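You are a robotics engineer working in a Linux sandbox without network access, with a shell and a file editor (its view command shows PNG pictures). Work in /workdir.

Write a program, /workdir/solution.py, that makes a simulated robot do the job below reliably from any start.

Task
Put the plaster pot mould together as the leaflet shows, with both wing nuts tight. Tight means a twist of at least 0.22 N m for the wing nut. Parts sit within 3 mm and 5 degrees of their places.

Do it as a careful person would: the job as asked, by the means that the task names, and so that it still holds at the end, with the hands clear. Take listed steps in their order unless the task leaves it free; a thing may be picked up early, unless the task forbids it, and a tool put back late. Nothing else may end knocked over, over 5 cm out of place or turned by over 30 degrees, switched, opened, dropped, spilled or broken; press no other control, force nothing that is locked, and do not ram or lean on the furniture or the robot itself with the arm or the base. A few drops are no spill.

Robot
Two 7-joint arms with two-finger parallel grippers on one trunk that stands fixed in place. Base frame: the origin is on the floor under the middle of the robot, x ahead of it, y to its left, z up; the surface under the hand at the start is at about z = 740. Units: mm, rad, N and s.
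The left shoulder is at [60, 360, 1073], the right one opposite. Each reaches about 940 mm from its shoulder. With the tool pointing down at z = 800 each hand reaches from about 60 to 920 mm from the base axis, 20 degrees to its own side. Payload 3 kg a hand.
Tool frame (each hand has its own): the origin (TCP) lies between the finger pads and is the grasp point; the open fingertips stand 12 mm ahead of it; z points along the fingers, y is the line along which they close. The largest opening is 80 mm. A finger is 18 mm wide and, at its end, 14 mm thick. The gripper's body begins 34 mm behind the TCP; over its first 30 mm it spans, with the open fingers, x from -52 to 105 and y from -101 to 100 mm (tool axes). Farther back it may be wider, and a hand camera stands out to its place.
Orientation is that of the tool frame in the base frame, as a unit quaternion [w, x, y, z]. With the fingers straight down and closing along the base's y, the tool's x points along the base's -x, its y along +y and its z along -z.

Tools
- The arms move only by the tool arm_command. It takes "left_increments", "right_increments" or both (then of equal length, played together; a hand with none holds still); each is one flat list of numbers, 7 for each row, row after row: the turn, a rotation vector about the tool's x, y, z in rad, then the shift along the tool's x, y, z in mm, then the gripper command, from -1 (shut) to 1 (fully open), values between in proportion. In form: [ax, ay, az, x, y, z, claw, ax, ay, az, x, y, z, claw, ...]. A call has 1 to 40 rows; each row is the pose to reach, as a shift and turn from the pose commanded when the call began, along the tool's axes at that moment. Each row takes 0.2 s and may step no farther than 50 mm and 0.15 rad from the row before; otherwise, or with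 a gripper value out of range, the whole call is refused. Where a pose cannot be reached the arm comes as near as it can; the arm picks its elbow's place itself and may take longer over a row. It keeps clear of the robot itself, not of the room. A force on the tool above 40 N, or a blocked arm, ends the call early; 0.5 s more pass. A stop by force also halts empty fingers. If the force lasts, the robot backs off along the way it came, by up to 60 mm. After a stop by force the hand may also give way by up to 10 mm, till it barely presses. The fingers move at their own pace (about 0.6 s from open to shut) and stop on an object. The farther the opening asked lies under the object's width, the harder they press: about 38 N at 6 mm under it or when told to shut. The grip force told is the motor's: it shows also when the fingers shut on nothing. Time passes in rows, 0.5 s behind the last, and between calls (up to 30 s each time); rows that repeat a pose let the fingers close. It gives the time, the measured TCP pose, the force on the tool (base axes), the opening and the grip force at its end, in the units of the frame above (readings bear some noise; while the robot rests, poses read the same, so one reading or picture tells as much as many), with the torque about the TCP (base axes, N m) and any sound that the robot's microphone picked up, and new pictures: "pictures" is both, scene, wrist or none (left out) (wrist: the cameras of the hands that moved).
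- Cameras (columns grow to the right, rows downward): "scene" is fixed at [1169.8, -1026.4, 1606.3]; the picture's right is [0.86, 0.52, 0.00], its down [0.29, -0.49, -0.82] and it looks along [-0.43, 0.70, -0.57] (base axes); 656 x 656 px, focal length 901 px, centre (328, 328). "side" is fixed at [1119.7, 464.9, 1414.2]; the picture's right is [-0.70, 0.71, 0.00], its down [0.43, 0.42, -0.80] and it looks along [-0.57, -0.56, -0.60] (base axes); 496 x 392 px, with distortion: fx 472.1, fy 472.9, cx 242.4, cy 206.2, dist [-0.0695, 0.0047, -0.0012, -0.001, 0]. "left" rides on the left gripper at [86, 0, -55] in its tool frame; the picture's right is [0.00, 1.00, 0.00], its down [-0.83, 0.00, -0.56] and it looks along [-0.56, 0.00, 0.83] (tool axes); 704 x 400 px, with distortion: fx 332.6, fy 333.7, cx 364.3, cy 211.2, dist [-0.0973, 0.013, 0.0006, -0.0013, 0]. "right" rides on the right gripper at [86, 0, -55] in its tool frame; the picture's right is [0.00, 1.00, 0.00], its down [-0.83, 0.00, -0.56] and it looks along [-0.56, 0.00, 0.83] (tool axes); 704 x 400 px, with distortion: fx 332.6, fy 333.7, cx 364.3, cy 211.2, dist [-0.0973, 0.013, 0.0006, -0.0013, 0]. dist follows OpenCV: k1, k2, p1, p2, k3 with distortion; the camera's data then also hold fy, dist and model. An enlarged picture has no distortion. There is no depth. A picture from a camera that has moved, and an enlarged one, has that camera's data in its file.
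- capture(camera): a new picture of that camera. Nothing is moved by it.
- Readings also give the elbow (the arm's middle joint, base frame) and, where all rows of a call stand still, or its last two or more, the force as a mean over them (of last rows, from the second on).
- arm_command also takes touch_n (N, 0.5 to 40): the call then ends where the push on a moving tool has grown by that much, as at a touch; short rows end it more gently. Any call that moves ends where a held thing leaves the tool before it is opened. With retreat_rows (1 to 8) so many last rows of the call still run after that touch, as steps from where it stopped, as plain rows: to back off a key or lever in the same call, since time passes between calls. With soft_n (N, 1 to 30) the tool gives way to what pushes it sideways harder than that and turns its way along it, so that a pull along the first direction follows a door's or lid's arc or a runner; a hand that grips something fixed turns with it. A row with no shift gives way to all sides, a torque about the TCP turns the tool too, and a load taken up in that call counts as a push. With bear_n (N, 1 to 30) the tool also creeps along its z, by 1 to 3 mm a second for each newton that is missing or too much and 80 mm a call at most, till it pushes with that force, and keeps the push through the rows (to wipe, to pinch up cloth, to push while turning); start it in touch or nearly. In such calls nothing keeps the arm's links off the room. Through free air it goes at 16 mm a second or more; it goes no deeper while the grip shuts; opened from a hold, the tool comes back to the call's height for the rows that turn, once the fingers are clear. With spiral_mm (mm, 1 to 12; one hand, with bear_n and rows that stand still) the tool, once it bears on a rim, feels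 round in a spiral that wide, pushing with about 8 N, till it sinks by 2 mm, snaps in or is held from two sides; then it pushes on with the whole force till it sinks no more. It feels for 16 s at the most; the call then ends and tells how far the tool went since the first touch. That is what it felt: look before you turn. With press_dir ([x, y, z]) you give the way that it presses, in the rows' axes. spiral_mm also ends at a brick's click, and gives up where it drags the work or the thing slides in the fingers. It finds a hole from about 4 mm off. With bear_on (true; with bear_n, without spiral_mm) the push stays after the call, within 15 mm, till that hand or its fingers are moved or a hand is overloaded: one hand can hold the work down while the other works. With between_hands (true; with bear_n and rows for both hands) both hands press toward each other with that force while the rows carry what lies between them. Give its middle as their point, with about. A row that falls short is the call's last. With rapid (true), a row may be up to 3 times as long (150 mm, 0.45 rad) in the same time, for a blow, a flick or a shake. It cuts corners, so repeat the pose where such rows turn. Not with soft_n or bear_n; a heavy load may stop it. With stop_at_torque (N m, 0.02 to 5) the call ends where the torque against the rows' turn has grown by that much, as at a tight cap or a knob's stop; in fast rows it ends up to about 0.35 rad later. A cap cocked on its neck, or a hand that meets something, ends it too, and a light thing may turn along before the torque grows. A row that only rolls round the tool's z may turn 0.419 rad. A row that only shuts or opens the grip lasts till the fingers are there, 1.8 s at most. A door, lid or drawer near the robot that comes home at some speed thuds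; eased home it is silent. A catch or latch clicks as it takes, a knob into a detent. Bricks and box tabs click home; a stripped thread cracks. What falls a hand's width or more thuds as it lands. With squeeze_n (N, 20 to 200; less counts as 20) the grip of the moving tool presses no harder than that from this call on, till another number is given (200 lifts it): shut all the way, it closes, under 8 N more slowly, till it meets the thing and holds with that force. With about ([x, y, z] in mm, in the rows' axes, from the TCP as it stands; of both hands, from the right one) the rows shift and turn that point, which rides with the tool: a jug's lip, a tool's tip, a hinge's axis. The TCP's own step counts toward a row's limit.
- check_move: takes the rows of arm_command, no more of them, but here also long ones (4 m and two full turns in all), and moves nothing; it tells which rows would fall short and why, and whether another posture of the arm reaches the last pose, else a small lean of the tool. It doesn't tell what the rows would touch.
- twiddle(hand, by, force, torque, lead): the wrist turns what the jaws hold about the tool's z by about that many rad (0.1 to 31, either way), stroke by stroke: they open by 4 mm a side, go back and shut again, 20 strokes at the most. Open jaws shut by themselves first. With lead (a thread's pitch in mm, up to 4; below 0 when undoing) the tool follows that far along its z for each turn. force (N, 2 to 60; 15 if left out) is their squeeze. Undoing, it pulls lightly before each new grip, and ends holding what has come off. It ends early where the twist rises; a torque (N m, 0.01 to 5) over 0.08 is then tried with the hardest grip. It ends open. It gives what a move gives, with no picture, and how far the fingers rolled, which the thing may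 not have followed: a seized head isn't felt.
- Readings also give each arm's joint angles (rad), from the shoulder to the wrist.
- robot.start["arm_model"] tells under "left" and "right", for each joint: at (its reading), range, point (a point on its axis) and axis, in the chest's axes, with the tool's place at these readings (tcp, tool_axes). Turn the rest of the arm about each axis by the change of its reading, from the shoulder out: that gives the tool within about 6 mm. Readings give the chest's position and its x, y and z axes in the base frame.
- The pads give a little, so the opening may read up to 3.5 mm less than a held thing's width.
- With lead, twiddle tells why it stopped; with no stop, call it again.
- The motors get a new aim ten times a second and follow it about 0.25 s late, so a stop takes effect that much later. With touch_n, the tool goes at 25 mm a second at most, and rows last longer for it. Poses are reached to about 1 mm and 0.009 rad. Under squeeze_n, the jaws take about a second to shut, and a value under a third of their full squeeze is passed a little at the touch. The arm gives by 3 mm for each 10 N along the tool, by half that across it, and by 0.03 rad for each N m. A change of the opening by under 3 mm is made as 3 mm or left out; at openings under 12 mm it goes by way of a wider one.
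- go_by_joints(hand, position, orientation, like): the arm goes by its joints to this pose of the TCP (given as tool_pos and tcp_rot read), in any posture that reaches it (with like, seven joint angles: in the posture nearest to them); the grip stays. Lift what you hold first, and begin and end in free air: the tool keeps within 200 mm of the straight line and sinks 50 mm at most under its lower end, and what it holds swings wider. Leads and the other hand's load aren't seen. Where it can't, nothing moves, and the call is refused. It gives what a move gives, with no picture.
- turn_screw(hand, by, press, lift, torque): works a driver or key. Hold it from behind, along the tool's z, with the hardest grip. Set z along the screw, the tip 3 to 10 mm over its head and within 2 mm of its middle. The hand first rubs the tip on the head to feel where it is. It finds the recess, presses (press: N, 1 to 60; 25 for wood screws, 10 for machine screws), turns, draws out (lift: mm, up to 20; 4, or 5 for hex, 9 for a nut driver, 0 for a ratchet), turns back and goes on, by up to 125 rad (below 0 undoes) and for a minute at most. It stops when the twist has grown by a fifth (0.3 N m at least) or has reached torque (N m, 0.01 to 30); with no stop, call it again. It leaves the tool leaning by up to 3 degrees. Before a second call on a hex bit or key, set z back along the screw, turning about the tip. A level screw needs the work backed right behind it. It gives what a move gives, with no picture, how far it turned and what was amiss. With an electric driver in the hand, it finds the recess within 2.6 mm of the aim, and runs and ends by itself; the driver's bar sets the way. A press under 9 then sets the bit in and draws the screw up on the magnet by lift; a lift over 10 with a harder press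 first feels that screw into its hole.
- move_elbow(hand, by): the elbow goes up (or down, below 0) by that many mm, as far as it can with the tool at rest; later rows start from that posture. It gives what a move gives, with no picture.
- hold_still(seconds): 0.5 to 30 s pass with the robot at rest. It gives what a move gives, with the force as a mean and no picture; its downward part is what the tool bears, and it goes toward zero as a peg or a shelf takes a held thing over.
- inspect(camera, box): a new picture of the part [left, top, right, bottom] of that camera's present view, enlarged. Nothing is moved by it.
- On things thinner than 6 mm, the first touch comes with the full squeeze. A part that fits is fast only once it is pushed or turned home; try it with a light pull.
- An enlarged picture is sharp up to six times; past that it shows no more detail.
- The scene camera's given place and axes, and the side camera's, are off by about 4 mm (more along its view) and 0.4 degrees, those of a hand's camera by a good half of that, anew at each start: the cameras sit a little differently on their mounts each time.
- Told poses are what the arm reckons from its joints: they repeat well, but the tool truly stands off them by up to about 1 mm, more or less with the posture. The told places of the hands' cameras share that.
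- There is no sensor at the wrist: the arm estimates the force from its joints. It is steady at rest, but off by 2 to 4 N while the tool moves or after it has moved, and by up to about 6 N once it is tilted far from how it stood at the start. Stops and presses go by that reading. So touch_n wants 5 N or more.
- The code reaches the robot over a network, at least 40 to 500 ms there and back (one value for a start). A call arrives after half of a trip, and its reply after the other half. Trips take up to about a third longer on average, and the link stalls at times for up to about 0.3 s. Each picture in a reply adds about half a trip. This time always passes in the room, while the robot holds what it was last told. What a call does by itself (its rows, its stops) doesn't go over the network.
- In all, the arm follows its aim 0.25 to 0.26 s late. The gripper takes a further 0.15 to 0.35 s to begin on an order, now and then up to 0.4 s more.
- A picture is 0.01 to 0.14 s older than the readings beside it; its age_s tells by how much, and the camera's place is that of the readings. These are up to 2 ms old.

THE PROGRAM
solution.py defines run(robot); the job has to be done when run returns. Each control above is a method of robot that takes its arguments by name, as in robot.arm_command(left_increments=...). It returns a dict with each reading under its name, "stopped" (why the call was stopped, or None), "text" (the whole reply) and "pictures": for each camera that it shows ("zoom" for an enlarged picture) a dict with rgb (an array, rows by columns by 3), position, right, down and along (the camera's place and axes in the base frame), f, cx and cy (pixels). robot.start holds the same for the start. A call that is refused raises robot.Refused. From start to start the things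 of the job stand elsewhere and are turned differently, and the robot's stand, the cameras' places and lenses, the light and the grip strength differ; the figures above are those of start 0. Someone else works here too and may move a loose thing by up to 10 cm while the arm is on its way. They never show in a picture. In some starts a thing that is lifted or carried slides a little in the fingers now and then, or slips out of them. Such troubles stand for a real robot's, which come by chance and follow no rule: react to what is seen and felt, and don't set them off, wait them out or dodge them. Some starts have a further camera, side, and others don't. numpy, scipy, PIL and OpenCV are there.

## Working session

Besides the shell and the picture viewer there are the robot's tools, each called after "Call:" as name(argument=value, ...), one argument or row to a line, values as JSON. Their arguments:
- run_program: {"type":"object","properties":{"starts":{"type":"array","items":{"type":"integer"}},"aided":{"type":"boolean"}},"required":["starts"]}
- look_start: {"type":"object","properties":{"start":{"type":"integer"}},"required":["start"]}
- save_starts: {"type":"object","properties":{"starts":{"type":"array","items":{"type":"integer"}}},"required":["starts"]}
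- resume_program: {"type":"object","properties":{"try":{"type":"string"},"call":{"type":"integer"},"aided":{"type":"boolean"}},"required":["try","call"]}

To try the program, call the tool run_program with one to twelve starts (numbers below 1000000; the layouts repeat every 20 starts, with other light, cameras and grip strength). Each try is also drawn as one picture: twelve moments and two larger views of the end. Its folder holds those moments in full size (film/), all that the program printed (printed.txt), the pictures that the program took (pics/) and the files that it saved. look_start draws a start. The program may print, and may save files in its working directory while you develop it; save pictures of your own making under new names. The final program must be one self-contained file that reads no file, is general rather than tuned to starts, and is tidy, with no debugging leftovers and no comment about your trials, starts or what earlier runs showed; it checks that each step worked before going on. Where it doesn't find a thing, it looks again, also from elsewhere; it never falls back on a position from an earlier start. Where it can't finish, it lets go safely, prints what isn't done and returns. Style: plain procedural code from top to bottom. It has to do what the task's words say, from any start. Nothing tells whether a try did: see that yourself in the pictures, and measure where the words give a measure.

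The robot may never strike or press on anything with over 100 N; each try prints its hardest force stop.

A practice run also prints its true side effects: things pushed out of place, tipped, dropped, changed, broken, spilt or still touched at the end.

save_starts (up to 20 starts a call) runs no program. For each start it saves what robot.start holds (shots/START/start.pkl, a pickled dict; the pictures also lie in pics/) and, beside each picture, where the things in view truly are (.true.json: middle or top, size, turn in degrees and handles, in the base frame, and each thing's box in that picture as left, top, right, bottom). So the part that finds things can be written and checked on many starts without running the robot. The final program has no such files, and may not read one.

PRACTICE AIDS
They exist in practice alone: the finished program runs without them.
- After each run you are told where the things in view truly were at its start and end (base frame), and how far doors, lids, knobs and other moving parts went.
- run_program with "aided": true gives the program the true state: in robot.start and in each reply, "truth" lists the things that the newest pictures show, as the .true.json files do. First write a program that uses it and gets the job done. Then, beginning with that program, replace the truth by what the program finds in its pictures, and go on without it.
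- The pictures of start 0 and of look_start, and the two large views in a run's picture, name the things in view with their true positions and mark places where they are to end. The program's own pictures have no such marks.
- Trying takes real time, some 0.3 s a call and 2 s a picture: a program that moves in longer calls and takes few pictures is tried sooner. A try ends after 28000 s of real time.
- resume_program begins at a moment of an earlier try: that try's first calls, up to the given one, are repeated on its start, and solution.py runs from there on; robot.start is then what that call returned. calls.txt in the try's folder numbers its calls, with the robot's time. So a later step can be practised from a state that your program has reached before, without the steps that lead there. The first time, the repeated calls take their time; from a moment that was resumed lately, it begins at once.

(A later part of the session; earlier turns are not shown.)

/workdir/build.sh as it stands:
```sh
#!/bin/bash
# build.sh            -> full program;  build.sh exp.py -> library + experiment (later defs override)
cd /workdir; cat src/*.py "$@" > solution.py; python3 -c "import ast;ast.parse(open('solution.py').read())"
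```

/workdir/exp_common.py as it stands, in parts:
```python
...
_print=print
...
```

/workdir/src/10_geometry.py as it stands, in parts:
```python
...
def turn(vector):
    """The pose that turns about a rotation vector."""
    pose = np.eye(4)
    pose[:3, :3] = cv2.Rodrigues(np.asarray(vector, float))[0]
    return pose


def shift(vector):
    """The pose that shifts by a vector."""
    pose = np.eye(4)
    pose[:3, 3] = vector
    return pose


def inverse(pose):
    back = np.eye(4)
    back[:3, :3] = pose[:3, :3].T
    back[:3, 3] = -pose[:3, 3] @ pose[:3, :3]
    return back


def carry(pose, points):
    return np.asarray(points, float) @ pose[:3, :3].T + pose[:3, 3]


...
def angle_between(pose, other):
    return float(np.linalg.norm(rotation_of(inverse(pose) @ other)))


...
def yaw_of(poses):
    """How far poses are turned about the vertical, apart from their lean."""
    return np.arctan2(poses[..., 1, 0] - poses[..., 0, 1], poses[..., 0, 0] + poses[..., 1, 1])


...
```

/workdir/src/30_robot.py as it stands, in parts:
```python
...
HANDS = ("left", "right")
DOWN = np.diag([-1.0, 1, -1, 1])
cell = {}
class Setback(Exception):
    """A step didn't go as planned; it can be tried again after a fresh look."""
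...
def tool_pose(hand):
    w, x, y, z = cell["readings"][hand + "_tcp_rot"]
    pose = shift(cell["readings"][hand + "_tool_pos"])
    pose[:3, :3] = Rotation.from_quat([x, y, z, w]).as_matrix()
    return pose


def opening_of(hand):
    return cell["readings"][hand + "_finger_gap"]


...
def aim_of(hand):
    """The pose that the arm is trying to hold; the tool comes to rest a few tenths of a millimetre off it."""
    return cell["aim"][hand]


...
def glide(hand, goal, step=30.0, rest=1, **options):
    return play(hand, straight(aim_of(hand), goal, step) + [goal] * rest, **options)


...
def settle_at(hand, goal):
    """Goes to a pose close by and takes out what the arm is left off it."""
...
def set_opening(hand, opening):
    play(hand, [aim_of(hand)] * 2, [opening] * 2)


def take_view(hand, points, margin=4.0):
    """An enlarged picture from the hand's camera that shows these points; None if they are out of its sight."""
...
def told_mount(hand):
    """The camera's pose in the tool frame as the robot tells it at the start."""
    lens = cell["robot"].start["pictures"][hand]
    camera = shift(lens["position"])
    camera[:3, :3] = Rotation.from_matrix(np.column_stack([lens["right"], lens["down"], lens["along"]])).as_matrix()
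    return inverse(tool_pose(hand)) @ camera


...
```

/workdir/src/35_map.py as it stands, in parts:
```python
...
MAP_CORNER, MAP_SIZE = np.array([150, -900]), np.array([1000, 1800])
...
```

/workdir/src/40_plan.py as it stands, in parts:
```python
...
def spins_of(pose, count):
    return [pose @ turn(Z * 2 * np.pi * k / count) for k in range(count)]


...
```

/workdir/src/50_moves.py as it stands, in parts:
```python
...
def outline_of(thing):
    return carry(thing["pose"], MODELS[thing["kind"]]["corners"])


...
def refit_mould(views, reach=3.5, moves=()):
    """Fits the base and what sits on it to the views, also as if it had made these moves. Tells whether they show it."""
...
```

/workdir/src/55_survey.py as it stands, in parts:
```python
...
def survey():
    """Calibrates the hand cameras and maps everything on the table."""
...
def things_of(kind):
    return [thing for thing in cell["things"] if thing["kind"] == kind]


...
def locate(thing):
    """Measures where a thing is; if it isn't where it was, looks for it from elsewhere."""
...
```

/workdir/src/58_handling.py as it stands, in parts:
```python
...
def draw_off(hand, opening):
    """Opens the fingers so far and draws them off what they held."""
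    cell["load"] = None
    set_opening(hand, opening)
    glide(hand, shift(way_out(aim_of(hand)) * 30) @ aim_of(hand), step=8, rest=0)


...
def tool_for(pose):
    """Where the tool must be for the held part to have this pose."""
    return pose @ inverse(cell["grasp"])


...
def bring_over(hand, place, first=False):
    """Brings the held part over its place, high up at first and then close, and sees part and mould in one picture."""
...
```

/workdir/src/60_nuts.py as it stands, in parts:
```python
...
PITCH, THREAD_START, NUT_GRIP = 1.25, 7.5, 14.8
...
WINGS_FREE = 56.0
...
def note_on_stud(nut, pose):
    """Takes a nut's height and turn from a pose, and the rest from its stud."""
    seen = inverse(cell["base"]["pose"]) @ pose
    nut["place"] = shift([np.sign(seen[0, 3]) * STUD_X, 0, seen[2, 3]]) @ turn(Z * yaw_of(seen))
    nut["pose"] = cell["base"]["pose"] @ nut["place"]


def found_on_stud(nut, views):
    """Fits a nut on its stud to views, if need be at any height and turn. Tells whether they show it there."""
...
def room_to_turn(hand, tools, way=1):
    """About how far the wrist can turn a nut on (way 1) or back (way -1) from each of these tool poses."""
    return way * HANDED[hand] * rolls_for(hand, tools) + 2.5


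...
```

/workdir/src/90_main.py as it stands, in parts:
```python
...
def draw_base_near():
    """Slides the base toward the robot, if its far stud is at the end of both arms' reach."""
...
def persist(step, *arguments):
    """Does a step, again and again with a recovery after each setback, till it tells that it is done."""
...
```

```bash
cd /workdir && cp -r src old/src_ctx11 && cat > exp_r.py <<'EOF'


VAR={'A':(4.2,[24]),'B':(3.5,[15.5,19,24]),'C':(6.0,[15.5,19,24]),'D':(3.5,[15.5,21,24]),'E':(5.0,[15.5,21,24]),'F':(3.0,[24])}
class Enough(Exception): pass
def xwatch(truth): cell['truth']=truth
_note=note
def note(what,thing=None,views=(),**kw):
    if not cell.get('quiet'): _note(what,thing,(),**kw)
def xbase(hand):
    view=take_view(hand,np.vstack([outline_of(cell['base']),carry(cell['base']['pose'],[[80,0,135],[-80,0,135]])]))
    refit_mould([view],2.5); refit_mould([view],1.0)
    return cell['base']['pose'].copy(),view
def start_thread(hand, place):
    nut, spins = cell["load"], spins_of(place, 24)
    place = spins[np.abs(room_to_turn(hand, [tool_for(cell["base"]["pose"] @ spin) for spin in spins]) - 4.7).argmin()]
    bring_over(hand, place, first=True); cell['quiet']=True
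    rng=cell.setdefault('rng',np.random.default_rng(int(cell['robot'].start['pictures']['scene']['rgb'].sum())))
    while True:
        cell['trial']=k=cell.get('trial',-1)+1
        if k>=84 or time.time()-cell['t0']>3600: raise Enough()
        v='ABCDEF'[k%6]; h,ops=VAR[v]
        for _ in range(2):
            bring_over(hand, place)
            if np.linalg.norm((nut["pose"] - cell["base"]["pose"] @ place)[:2, 3]) < 0.8: break
        r,a=rng.uniform(0,1.4),rng.uniform(0,6.283)
        settle_at(hand, tool_for(cell["base"]["pose"] @ place @ shift([r*np.cos(a),r*np.sin(a),h])))
        off=(inverse(cell['base']['pose']@place)@nut['pose'])[:3,3]; g0=opening_of(hand); inhand=cell['grasp'][2,3]
        cell['load']=None; nut['hand']=hand
        b0,_=xbase(hand)
        for o in ops: set_opening(hand,o)
        b1,view=xbase(hand)
        d=carry(inverse(b0)@b1,place[:3,3])-place[:3,3]
        stud=carry(b1,place[:3,3]); tn=[t for t in cell['truth'] if t['name']=='wing nut' and np.linalg.norm(np.array(t['centre'][:2])-stud[:2])<4]
        pins=[(t['centre'][2],t['tilt']) for t in cell['truth'] if t['name']=='drain pin']
        z=tn[0]['centre'][2] if tn else 0
        open('res.txt','a').write('%d %s off %.2f %.2f %.2f gap %.1f in %.1f d %.2f %.2f %.2f z %d pins %s %s\n'%(k,v,*off,g0,inhand,*d,z,pins,cell['readings'].get('heard') or ''))
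        note_on_stud(nut, cell["base"]["pose"] @ place)
        if not 855<z<862:
            cell['quiet']=False; draw_off(hand,WINGS_FREE)
            if z and z<840: return
            del nut['place']; raise Setback('fell')
        found_on_stud(nut,[view])
        tools=[shift([*nut['pose'][:2,3],nut['pose'][2,3]+NUT_GRIP])@turn(Z*(yaw_of(nut['pose'])+q))@DOWN for q in (0,np.pi)]
        tool=min(tools,key=lambda t:angle_between(t,aim_of(hand)))
        glide(hand,tool,step=4); set_opening(hand,20); set_opening(hand,0)
        nut['pose']=shift([*tool_pose(hand)[:2,3],nut['pose'][2,3]])@turn(Z*yaw_of(tool_pose(hand)@DOWN))
        nut['pose']=min(spins_of(nut['pose'],2),key=lambda p:angle_between(p,cell['base']['pose']@place))
        del nut['place']; cell.update(load=nut,grasp=inverse(tool_pose(hand))@nut['pose'])
        cell['move']['grip']=inverse(cell['grasp'])
        glide(hand,shift(Z*7)@aim_of(hand),step=1.5,rest=0)
def run(robot):
    cell.update(robot=robot, readings=dict(robot.start), opening={hand: 80 for hand in HANDS}, busy="right", load=None,
                things=[], grips={}, moulds={}, tint={}, clutter=np.full(MAP_SIZE, 1015, np.float32), headroom=16,tight=False,t0=time.time())
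    cell.update(mount={hand: told_mount(hand) for hand in HANDS}, aim={hand: tool_pose(hand) for hand in HANDS})
    try:
        survey(); locate(cell['base']); draw_base_near()
        for p in things_of('foot')+things_of('pin'): persist(advance,p)
        for nut in things_of('nut'): persist(advance,nut)
    except (Unfinished,Setback,Enough) as e: print('end',e,cell.get('trial'))
def print(*a,**k):
    open('log.txt','a').write('>>> '+' '.join(map(str,a))+'\n')
    if a and a[0]=='end': _print(*a)
def checkpoint(step,args):
    if time.time()-cell['t0']>3600: raise Enough()
EOF
./build.sh exp_common.py exp_r.py
```

```text
(no output)
```

Call:
run_program(
  starts=[21,24,29,31,35,37,56,51],
  aided=true,
)

```text
start 21: the program ran to its end; ended at 898 s after 596 calls; force stops 0; side effects: none; picture: runs/048_start21/film.png
truly, at the start (base frame, mm): mould base middle [630.0, 0.0, 794.0], turned 89.0 degrees; plaster foot piece middle [594.0, -240.0, 763.0], turned 89.0 degrees; drain pin middle [637.0, -361.0, 755.0], turned -99.0 degrees; plaster side piece middle [488.0, -269.0, 775.0], turned -100.0 degrees; drain pin middle [714.0, -332.0, 755.0], turned 25.0 degrees; plaster side piece middle [611.0, 288.0, 775.0], turned 98.0 degrees; pouring plate middle [531.0, 277.0, 767.0], turned 98.0 degrees; wing nut middle [674.0, 215.0, 760.0], turned -156.0 degrees; wing nut middle [667.0, 275.0, 760.0], turned -109.0 degrees; ware board middle [589.0, -240.0, 752.0], turned 89.0 degrees; leaflet middle [316.0, -41.0, 873.0], turned 91.0 degrees; ware board middle [606.0, 288.0, 750.0], turned 98.0 degrees
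truly, at the end (base frame, mm): mould base middle [626.0, 2.0, 794.0], turned 91.0 degrees; plaster foot piece middle [625.0, 2.0, 774.0], turned 91.0 degrees; drain pin middle [625.0, 26.0, 785.0], turned -45.0 degrees; plaster side piece middle [488.0, -269.0, 775.0], turned -100.0 degrees; drain pin middle [626.0, 4.0, 788.0], turned -33.0 degrees; plaster side piece middle [611.0, 288.0, 775.0], turned 98.0 degrees; pouring plate middle [531.0, 277.0, 767.0], turned 98.0 degrees; wing nut middle [769.0, 358.0, 748.0], turned 29.0 degrees; wing nut middle [667.0, 275.0, 760.0], turned -109.0 degrees; ware board middle [606.0, 288.0, 750.0], turned 98.0 degrees; tea towel middle [617.0, 554.0, 758.0], its own corners [[624.0, 540.0, 741.0], [670.0, 646.0, 745.0], [662.0, 639.0, 754.0], [509.0, 478.0, 741.0]], 30% lying open; pink mailer left inner wall middle [841.0, 743.0, 741.0], turned to 0.0 degrees (shut 90.0, open 0.0); pink mailer left wall top middle [841.0, 778.0, 741.0], turned to 0.0 degrees (shut 90.0, open 0.0); ware board middle [589.0, -240.0, 752.0], turned 89.0 degrees
truly, parts that move: pink mailer left inner wall turns from 90 (shut) to 0 (open) degrees: 0 at the start, 0 to 0 on the way, 0 at the end; pink mailer left wall top turns from 90 (shut) to 0 (open) degrees: 0 at the start, 0 to 0 on the way, 0 at the end
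end it went wrong too often 21

start 24: the program ran to its end; ended at 1323 s after 835 calls; force stops 0; side effects: none; picture: runs/048_start24/film.png
truly, at the start (base frame, mm): mould base middle [656.0, 71.0, 794.0], turned 11.0 degrees; plaster foot piece middle [649.0, 396.0, 763.0], turned -47.0 degrees; drain pin middle [554.0, 365.0, 764.0], turned 10.0 degrees; plaster side piece middle [762.0, 374.0, 775.0], turned -113.0 degrees; drain pin middle [529.0, 256.0, 755.0], turned -146.0 degrees; plaster side piece middle [574.0, -246.0, 775.0], turned -9.0 degrees; pouring plate middle [722.0, -170.0, 767.0], turned -78.0 degrees; wing nut middle [575.0, -134.0, 760.0], turned 106.0 degrees; wing nut middle [616.0, -347.0, 751.0], turned 83.0 degrees; ware board middle [648.0, -185.0, 750.0], turned -78.0 degrees; ware board middle [660.0, 300.0, 752.0], turned -90.0 degrees; tea towel middle [633.0, -504.0, 758.0], its own corners [[626.0, -491.0, 741.0], [580.0, -596.0, 745.0], [589.0, -589.0, 754.0], [741.0, -428.0, 741.0]], 30% lying open
truly, at the end (base frame, mm): mould base middle [646.0, 70.0, 794.0], turned 11.0 degrees; plaster foot piece middle [646.0, 70.0, 774.0], turned 11.0 degrees; drain pin middle [619.0, 79.0, 788.0], turned 16.0 degrees; plaster side piece middle [762.0, 374.0, 775.0], turned -113.0 degrees; drain pin middle [690.0, -58.0, 746.0], turned -75.0 degrees; plaster side piece middle [574.0, -246.0, 775.0], turned -9.0 degrees; pouring plate middle [722.0, -170.0, 767.0], turned -78.0 degrees; wing nut middle [575.0, -134.0, 760.0], turned 106.0 degrees; wing nut middle [460.0, -347.0, 751.0], turned -144.0 degrees; tea towel middle [633.0, -504.0, 758.0], its own corners [[626.0, -491.0, 741.0],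 [580.0, -596.0, 745.0], [589.0, -589.0, 754.0], [741.0, -428.0, 741.0]], 30% lying open; ware board middle [648.0, -185.0, 750.0], turned -78.0 degrees; pink mailer left inner wall middle [410.0, -693.0, 741.0], turned to 0.0 degrees (shut 90.0, open 0.0); ware board middle [660.0, 300.0, 752.0], turned -90.0 degrees
truly, parts that move: pink mailer left inner wall turns from 90 (shut) to 0 (open) degrees: 0 at the start, 0 to 0 on the way, 0 at the end
end it went wrong too often 37

start 29: the program ran to its end; ended at 1062 s after 760 calls; force stops 0; side effects: none; picture: runs/048_start29/film.png
truly, at the start (base frame, mm): mould base middle [610.0, 20.0, 794.0], turned 151.0 degrees; plaster foot piece middle [657.0, 289.0, 763.0], turned -93.0 degrees; drain pin middle [562.0, 370.0, 764.0], turned 82.0 degrees; plaster side piece middle [742.0, 257.0, 775.0], turned -102.0 degrees; drain pin middle [556.0, 239.0, 764.0], turned -164.0 degrees; plaster side piece middle [645.0, -229.0, 775.0], turned -92.0 degrees; pouring plate middle [725.0, -231.0, 767.0], turned -92.0 degrees; wing nut middle [586.0, -255.0, 760.0], turned -10.0 degrees; wing nut middle [529.0, -328.0, 760.0], turned 49.0 degrees; ware board middle [650.0, -229.0, 750.0], turned -92.0 degrees; ware board middle [662.0, 289.0, 752.0], turned -93.0 degrees; tea towel middle [633.0, -504.0, 758.0], its own corners [[626.0, -490.0, 741.0], [580.0, -596.0, 745.0], [589.0, -589.0, 754.0], [742.0, -428.0, 741.0]], 30% lying open
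truly, at the end (base frame, mm): mould base middle [590.0, 36.0, 794.0], turned 147.0 degrees; plaster foot piece middle [589.0, 36.0, 774.0], turned 147.0 degrees; drain pin middle [570.0, 28.0, 788.0], turned 158.0 degrees; plaster side piece middle [748.0, 257.0, 775.0], turned -101.0 degrees; drain pin middle [617.0, 48.0, 788.0], turned 27.0 degrees; plaster side piece middle [645.0, -229.0, 775.0], turned -92.0 degrees; pouring plate middle [725.0, -231.0, 767.0], turned -92.0 degrees; wing nut middle [495.0, -199.0, 751.0], turned -150.0 degrees; wing nut middle [529.0, -328.0, 760.0], turned 49.0 degrees; ware board middle [650.0, -229.0, 750.0], turned -92.0 degrees; tea towel middle [633.0, -504.0, 758.0], its own corners [[626.0, -490.0, 741.0], [580.0, -596.0, 745.0], [589.0, -589.0, 754.0], [742.0, -428.0, 741.0]], 30% lying open; ware board middle [667.0, 287.0, 752.0], turned -92.0 degrees
truly, parts that move: pink mailer left inner wall turns from 90 (shut) to 0 (open) degrees: 0 at the start, 0 to 0 on the way, 0 at the end; pink mailer left wall top turns from 90 (shut) to 0 (open) degrees: 0 at the start, 0 to 0 on the way, 0 at the end; pink mailer left outer wall turns from 90 (shut) to 0 (open) degrees: -0 at the start, -0 to -0 on the way, -0 at the end; pink mailer left back ear turns from 90 (shut) to 0 (open) degrees: 0 at the start, 0 to 0 on the way, 0 at the end
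end it went wrong too often 32

start 31: the program ran to its end; ended at 1777 s after 1239 calls; force stops 0; side effects: none; picture: runs/048_start31/film.png
truly, at the start (base frame, mm): mould base middle [633.0, 39.0, 794.0], turned -150.0 degrees; plaster foot piece middle [640.0, 289.0, 763.0], turned -92.0 degrees; drain pin middle [595.0, 410.0, 755.0], turned -96.0 degrees; plaster side piece middle [726.0, 315.0, 775.0], turned -99.0 degrees; drain pin middle [774.0, 320.0, 755.0], turned 20.0 degrees; plaster side piece middle [644.0, -194.0, 775.0], turned 87.0 degrees; pouring plate middle [738.0, -216.0, 767.0], turned -91.0 degrees; wing nut middle [653.0, -316.0, 760.0], turned 156.0 degrees; wing nut middle [569.0, -144.0, 760.0], turned 106.0 degrees; ware board middle [663.0, -215.0, 750.0], turned -91.0 degrees; ware board middle [645.0, 289.0, 752.0], turned -92.0 degrees
truly, at the end (base frame, mm): mould base middle [603.0, 38.0, 794.0], turned -155.0 degrees; plaster foot piece middle [604.0, 39.0, 774.0], turned -155.0 degrees; drain pin middle [629.0, 37.0, 788.0], turned 137.0 degrees; plaster side piece middle [726.0, 315.0, 775.0], turned -99.0 degrees; drain pin middle [610.0, 54.0, 788.0], turned 118.0 degrees; plaster side piece middle [644.0, -194.0, 775.0], turned 87.0 degrees; pouring plate middle [738.0, -216.0, 767.0], turned -91.0 degrees; wing nut middle [653.0, -316.0, 760.0], turned 156.0 degrees; wing nut middle [604.0, 34.0, 790.0], turned 115.0 degrees; ware board middle [645.0, 289.0, 752.0], turned -92.0 degrees; leaflet middle [911.0, 46.0, 873.0], turned -87.0 degrees; tea towel middle [633.0, -504.0, 758.0], its own corners [[626.0, -490.0, 741.0], [580.0, -596.0, 745.0], [589.0, -589.0, 754.0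], [742.0, -428.0, 741.0]], 30% lying open; pink mailer left inner wall middle [410.0, -693.0, 741.0], turned to 0.0 degrees (shut 90.0, open 0.0); pink mailer left wall top middle [410.0, -728.0, 741.0], turned to 0.0 degrees (shut 90.0, open 0.0); ware board middle [663.0, -215.0, 750.0], turned -91.0 degrees; pink mailer left outer wall middle [410.0, -764.0, 741.0], turned to -0.0 degrees (shut 90.0, open 0.0)
truly, parts that move: pink mailer left inner wall turns from 90 (shut) to 0 (open) degrees: 0 at the start, 0 to 0 on the way, 0 at the end; pink mailer left wall top turns from 90 (shut) to 0 (open) degrees: 0 at the start, 0 to 0 on the way, 0 at the end; pink mailer left outer wall turns from 90 (shut) to 0 (open) degrees: -0 at the start, -0 to -0 on the way, -0 at the end
end the nut is nowhere to be seen 69

start 35: the program ran to its end; ended at 1330 s after 808 calls; force stops 0; side effects: none; picture: runs/048_start35/film.png
truly, at the start (base frame, mm): mould base middle [665.0, -27.0, 794.0], turned -180.0 degrees; plaster foot piece middle [639.0, 243.0, 763.0], turned -85.0 degrees; drain pin middle [662.0, 340.0, 764.0], turned 16.0 degrees; plaster side piece middle [719.0, 250.0, 775.0], turned 95.0 degrees; drain pin middle [681.0, 164.0, 764.0], turned 89.0 degrees; plaster side piece middle [632.0, -196.0, 775.0], turned -108.0 degrees; pouring plate middle [735.0, -260.0, 767.0], turned -90.0 degrees; wing nut middle [541.0, -223.0, 760.0], turned -76.0 degrees; wing nut middle [543.0, -401.0, 751.0], turned -177.0 degrees; ware board middle [644.0, 244.0, 752.0], turned -85.0 degrees; ware board middle [660.0, -260.0, 750.0], turned -90.0 degrees; tea towel middle [633.0, -554.0, 758.0], its own corners [[626.0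, -541.0, 741.0], [580.0, -646.0, 745.0], [589.0, -639.0, 754.0], [741.0, -478.0, 741.0]], 30% lying open
truly, at the end (base frame, mm): 
truly, parts that move: pink mailer left inner wall turns from 90 (shut) to 0 (open) degrees: 0 at the start, 0 to 0 on the way, 0 at the end; pink mailer left wall top turns from 90 (shut) to 0 (open) degrees: 0 at the start, 0 to 0 on the way, 0 at the end
end it went wrong too often 31

start 37: the program ran to its end; ended at 894 s after 491 calls; force stops 0; side effects: none; picture: runs/048_start37/film.png
truly, at the start (base frame, mm): mould base middle [666.0, 134.0, 794.0], turned -88.0 degrees; plaster foot piece middle [655.0, 400.0, 763.0], turned -90.0 degrees; drain pin middle [718.0, 438.0, 764.0], turned 160.0 degrees; plaster side piece middle [752.0, 323.0, 775.0], turned 76.0 degrees; drain pin middle [647.0, 481.0, 764.0], turned 172.0 degrees; plaster side piece middle [655.0, -110.0, 775.0], turned -90.0 degrees; pouring plate middle [735.0, -110.0, 767.0], turned -90.0 degrees; wing nut middle [618.0, -251.0, 751.0], turned 131.0 degrees; wing nut middle [546.0, -101.0, 760.0], turned -170.0 degrees; ware board middle [660.0, 400.0, 752.0], turned -90.0 degrees; leaflet middle [899.0, 265.0, 873.0], turned -91.0 degrees; ware board middle [660.0, -110.0, 750.0], turned -90.0 degrees
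truly, at the end (base frame, mm): mould base middle [664.0, 130.0, 794.0], turned -88.0 degrees; plaster foot piece middle [664.0, 130.0, 774.0], turned -88.0 degrees; drain pin middle [642.0, 169.0, 788.0], turned -91.0 degrees; plaster side piece middle [752.0, 323.0, 775.0], turned 77.0 degrees; drain pin middle [602.0, 111.0, 766.0], turned -83.0 degrees; plaster side piece middle [655.0, -110.0, 775.0], turned -90.0 degrees; pouring plate middle [735.0, -110.0, 767.0], turned -90.0 degrees; wing nut middle [703.0, 292.0, 749.0], turned -79.0 degrees; wing nut middle [546.0, -101.0, 760.0], turned -170.0 degrees; ware board middle [660.0, 400.0, 752.0], turned -90.0 degrees; leaflet middle [899.0, 265.0, 873.0], turned -91.0 degrees; pink mailer left inner wall middle [410.0, -593.0, 741.0], turned to 0.0 degrees (shut 90.0, open 0.0); pink mailer left wall top middle [410.0, -628.0, 741.0], turned to 0.0 degrees (shut 90.0, open 0.0); tea towel middle [633.0, -404.0, 758.0], its own corners [[626.0, -391.0, 741.0], [580.0, -496.0, 745.0], [589.0, -489.0, 754.0], [741.0, -328.0, 741.0]], 30% lying open; pink mailer left outer wall middle [410.0, -664.0, 741.0], turned to -0.0 degrees (shut 90.0, open 0.0); pink mailer left back ear middle [495.0, -676.0, 741.0], turned to 0.0 degrees (shut 90.0, open 0.0)
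truly, parts that move: pink mailer left inner wall turns from 90 (shut) to 0 (open) degrees: 0 at the start, 0 to 0 on the way, 0 at the end; pink mailer left wall top turns from 90 (shut) to 0 (open) degrees: 0 at the start, 0 to 0 on the way, 0 at the end; pink mailer left outer wall turns from 90 (shut) to 0 (open) degrees: -0 at the start, -0 to -0 on the way, -0 at the end; pink mailer left back ear turns from 90 (shut) to 0 (open) degrees: 0 at the start, 0 to 0 on the way, 0 at the end; pink mailer left lid wing turns from 90 (shut) to 0 (open) degrees: 0 at the start, 0 to 0 on the way, 0 at the end
end it went wrong too often 12

start 56: the program ran to its end; ended at 843 s after 518 calls; force stops 1, the hardest at 60 N; side effects: none; picture: runs/048_start56/film.png
truly, at the start (base frame, mm): mould base middle [691.0, 52.0, 794.0], turned -30.0 degrees; plaster foot piece middle [705.0, 300.0, 763.0], turned -90.0 degrees; drain pin middle [602.0, 285.0, 764.0], turned -4.0 degrees; plaster side piece middle [785.0, 300.0, 775.0], turned 90.0 degrees; drain pin middle [740.0, 410.0, 755.0], turned -95.0 degrees; plaster side piece middle [666.0, -268.0, 775.0], turned -166.0 degrees; pouring plate middle [785.0, -210.0, 767.0], turned -90.0 degrees; wing nut middle [531.0, -192.0, 751.0], turned -102.0 degrees; wing nut middle [635.0, -140.0, 760.0], turned 0.0 degrees; ware board middle [710.0, 300.0, 752.0], turned -90.0 degrees; ware board middle [710.0, -210.0, 750.0], turned -90.0 degrees
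truly, at the end (base frame, mm): mould base middle [680.0, 60.0, 794.0], turned -32.0 degrees; plaster foot piece middle [680.0, 61.0, 774.0], turned -32.0 degrees; drain pin middle [716.0, 34.0, 788.0], turned 59.0 degrees; plaster side piece middle [785.0, 300.0, 775.0], turned 90.0 degrees; drain pin middle [685.0, 61.0, 788.0], turned 163.0 degrees; plaster side piece middle [666.0, -268.0, 775.0], turned -166.0 degrees; pouring plate middle [785.0, -210.0, 767.0], turned -90.0 degrees; wing nut middle [563.0, 122.0, 747.0], turned -24.0 degrees; wing nut middle [635.0, -140.0, 760.0], turned 0.0 degrees; ware board middle [710.0, 300.0, 752.0], turned -90.0 degrees; leaflet middle [956.0, 24.0, 873.0], turned -86.0 degrees; ware board middle [710.0, -210.0, 750.0], turned -90.0 degrees; tea towel middle [683.0, -504.0, 758.0], its own corners [[676.0, -490.0, 741.0], [630.0, -596.0, 745.0], [639.0, -589.0, 754.0], [792.0, -428.0, 741.0]], 30% lying open; pink mailer left inner wall middle [460.0, -693.0, 741.0], turned to 0.0 degrees (shut 90.0, open 0.0); pink mailer left wall top middle [460.0, -728.0, 741.0], turned to 0.0 degrees (shut 90.0, open 0.0); pink mailer left outer wall middle [460.0, -764.0, 741.0], turned to -0.0 degrees (shut 90.0, open 0.0)
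truly, parts that move: pink mailer left inner wall turns from 90 (shut) to 0 (open) degrees: 0 at the start, 0 to 0 on the way, 0 at the end; pink mailer left wall top turns from 90 (shut) to 0 (open) degrees: 0 at the start, 0 to 0 on the way, 0 at the end; pink mailer left outer wall turns from 90 (shut) to 0 (open) degrees: -0 at the start, -0 to -0 on the way, -0 at the end; pink mailer left back ear turns from 90 (shut) to 0 (open) degrees: 0 at the start, 0 to 0 on the way, 0 at the end
end it went wrong too often 12

start 51: the program ran to its end; ended at 1297 s after 730 calls; force stops 0; side effects: none; picture: runs/048_start51/film.png
truly, at the start (base frame, mm): mould base middle [633.0, 39.0, 794.0], turned -150.0 degrees; plaster foot piece middle [640.0, 289.0, 763.0], turned -92.0 degrees; drain pin middle [595.0, 410.0, 755.0], turned -96.0 degrees; plaster side piece middle [726.0, 315.0, 775.0], turned -99.0 degrees; drain pin middle [774.0, 320.0, 755.0], turned 20.0 degrees; plaster side piece middle [644.0, -194.0, 775.0], turned 87.0 degrees; pouring plate middle [738.0, -216.0, 767.0], turned -91.0 degrees; wing nut middle [653.0, -316.0, 760.0], turned 156.0 degrees; wing nut middle [569.0, -144.0, 760.0], turned 106.0 degrees; ware board middle [645.0, 289.0, 752.0], turned -92.0 degrees; ware board middle [663.0, -215.0, 750.0], turned -91.0 degrees; leaflet middle [911.0, 46.0, 873.0], turned -87.0 degrees
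truly, at the end (base frame, mm): mould base middle [621.0, 38.0, 794.0], turned -151.0 degrees; plaster foot piece middle [621.0, 38.0, 774.0], turned -151.0 degrees; drain pin middle [600.0, 44.0, 788.0], turned -150.0 degrees; plaster side piece middle [726.0, 315.0, 775.0], turned -99.0 degrees; drain pin middle [653.0, 61.0, 788.0], turned -84.0 degrees; plaster side piece middle [645.0, -194.0, 775.0], turned 86.0 degrees; pouring plate middle [739.0, -216.0, 767.0], turned -91.0 degrees; wing nut middle [654.0, -315.0, 760.0], turned 156.0 degrees; wing nut middle [491.0, -281.0, 748.0], turned 120.0 degrees; ware board middle [664.0, -215.0, 750.0], turned -91.0 degrees; tea towel middle [633.0, -504.0, 758.0], its own corners [[626.0, -490.0, 741.0], [580.0, -596.0, 745.0], [589.0, -589.0, 754.0], [742.0, -428.0, 741.0]], 30% lying open; ware board middle [645.0, 289.0, 752.0], turned -92.0 degrees
truly, parts that move: pink mailer left inner wall turns from 90 (shut) to 0 (open) degrees: 0 at the start, 0 to 0 on the way, 0 at the end
end it went wrong too often 29
```

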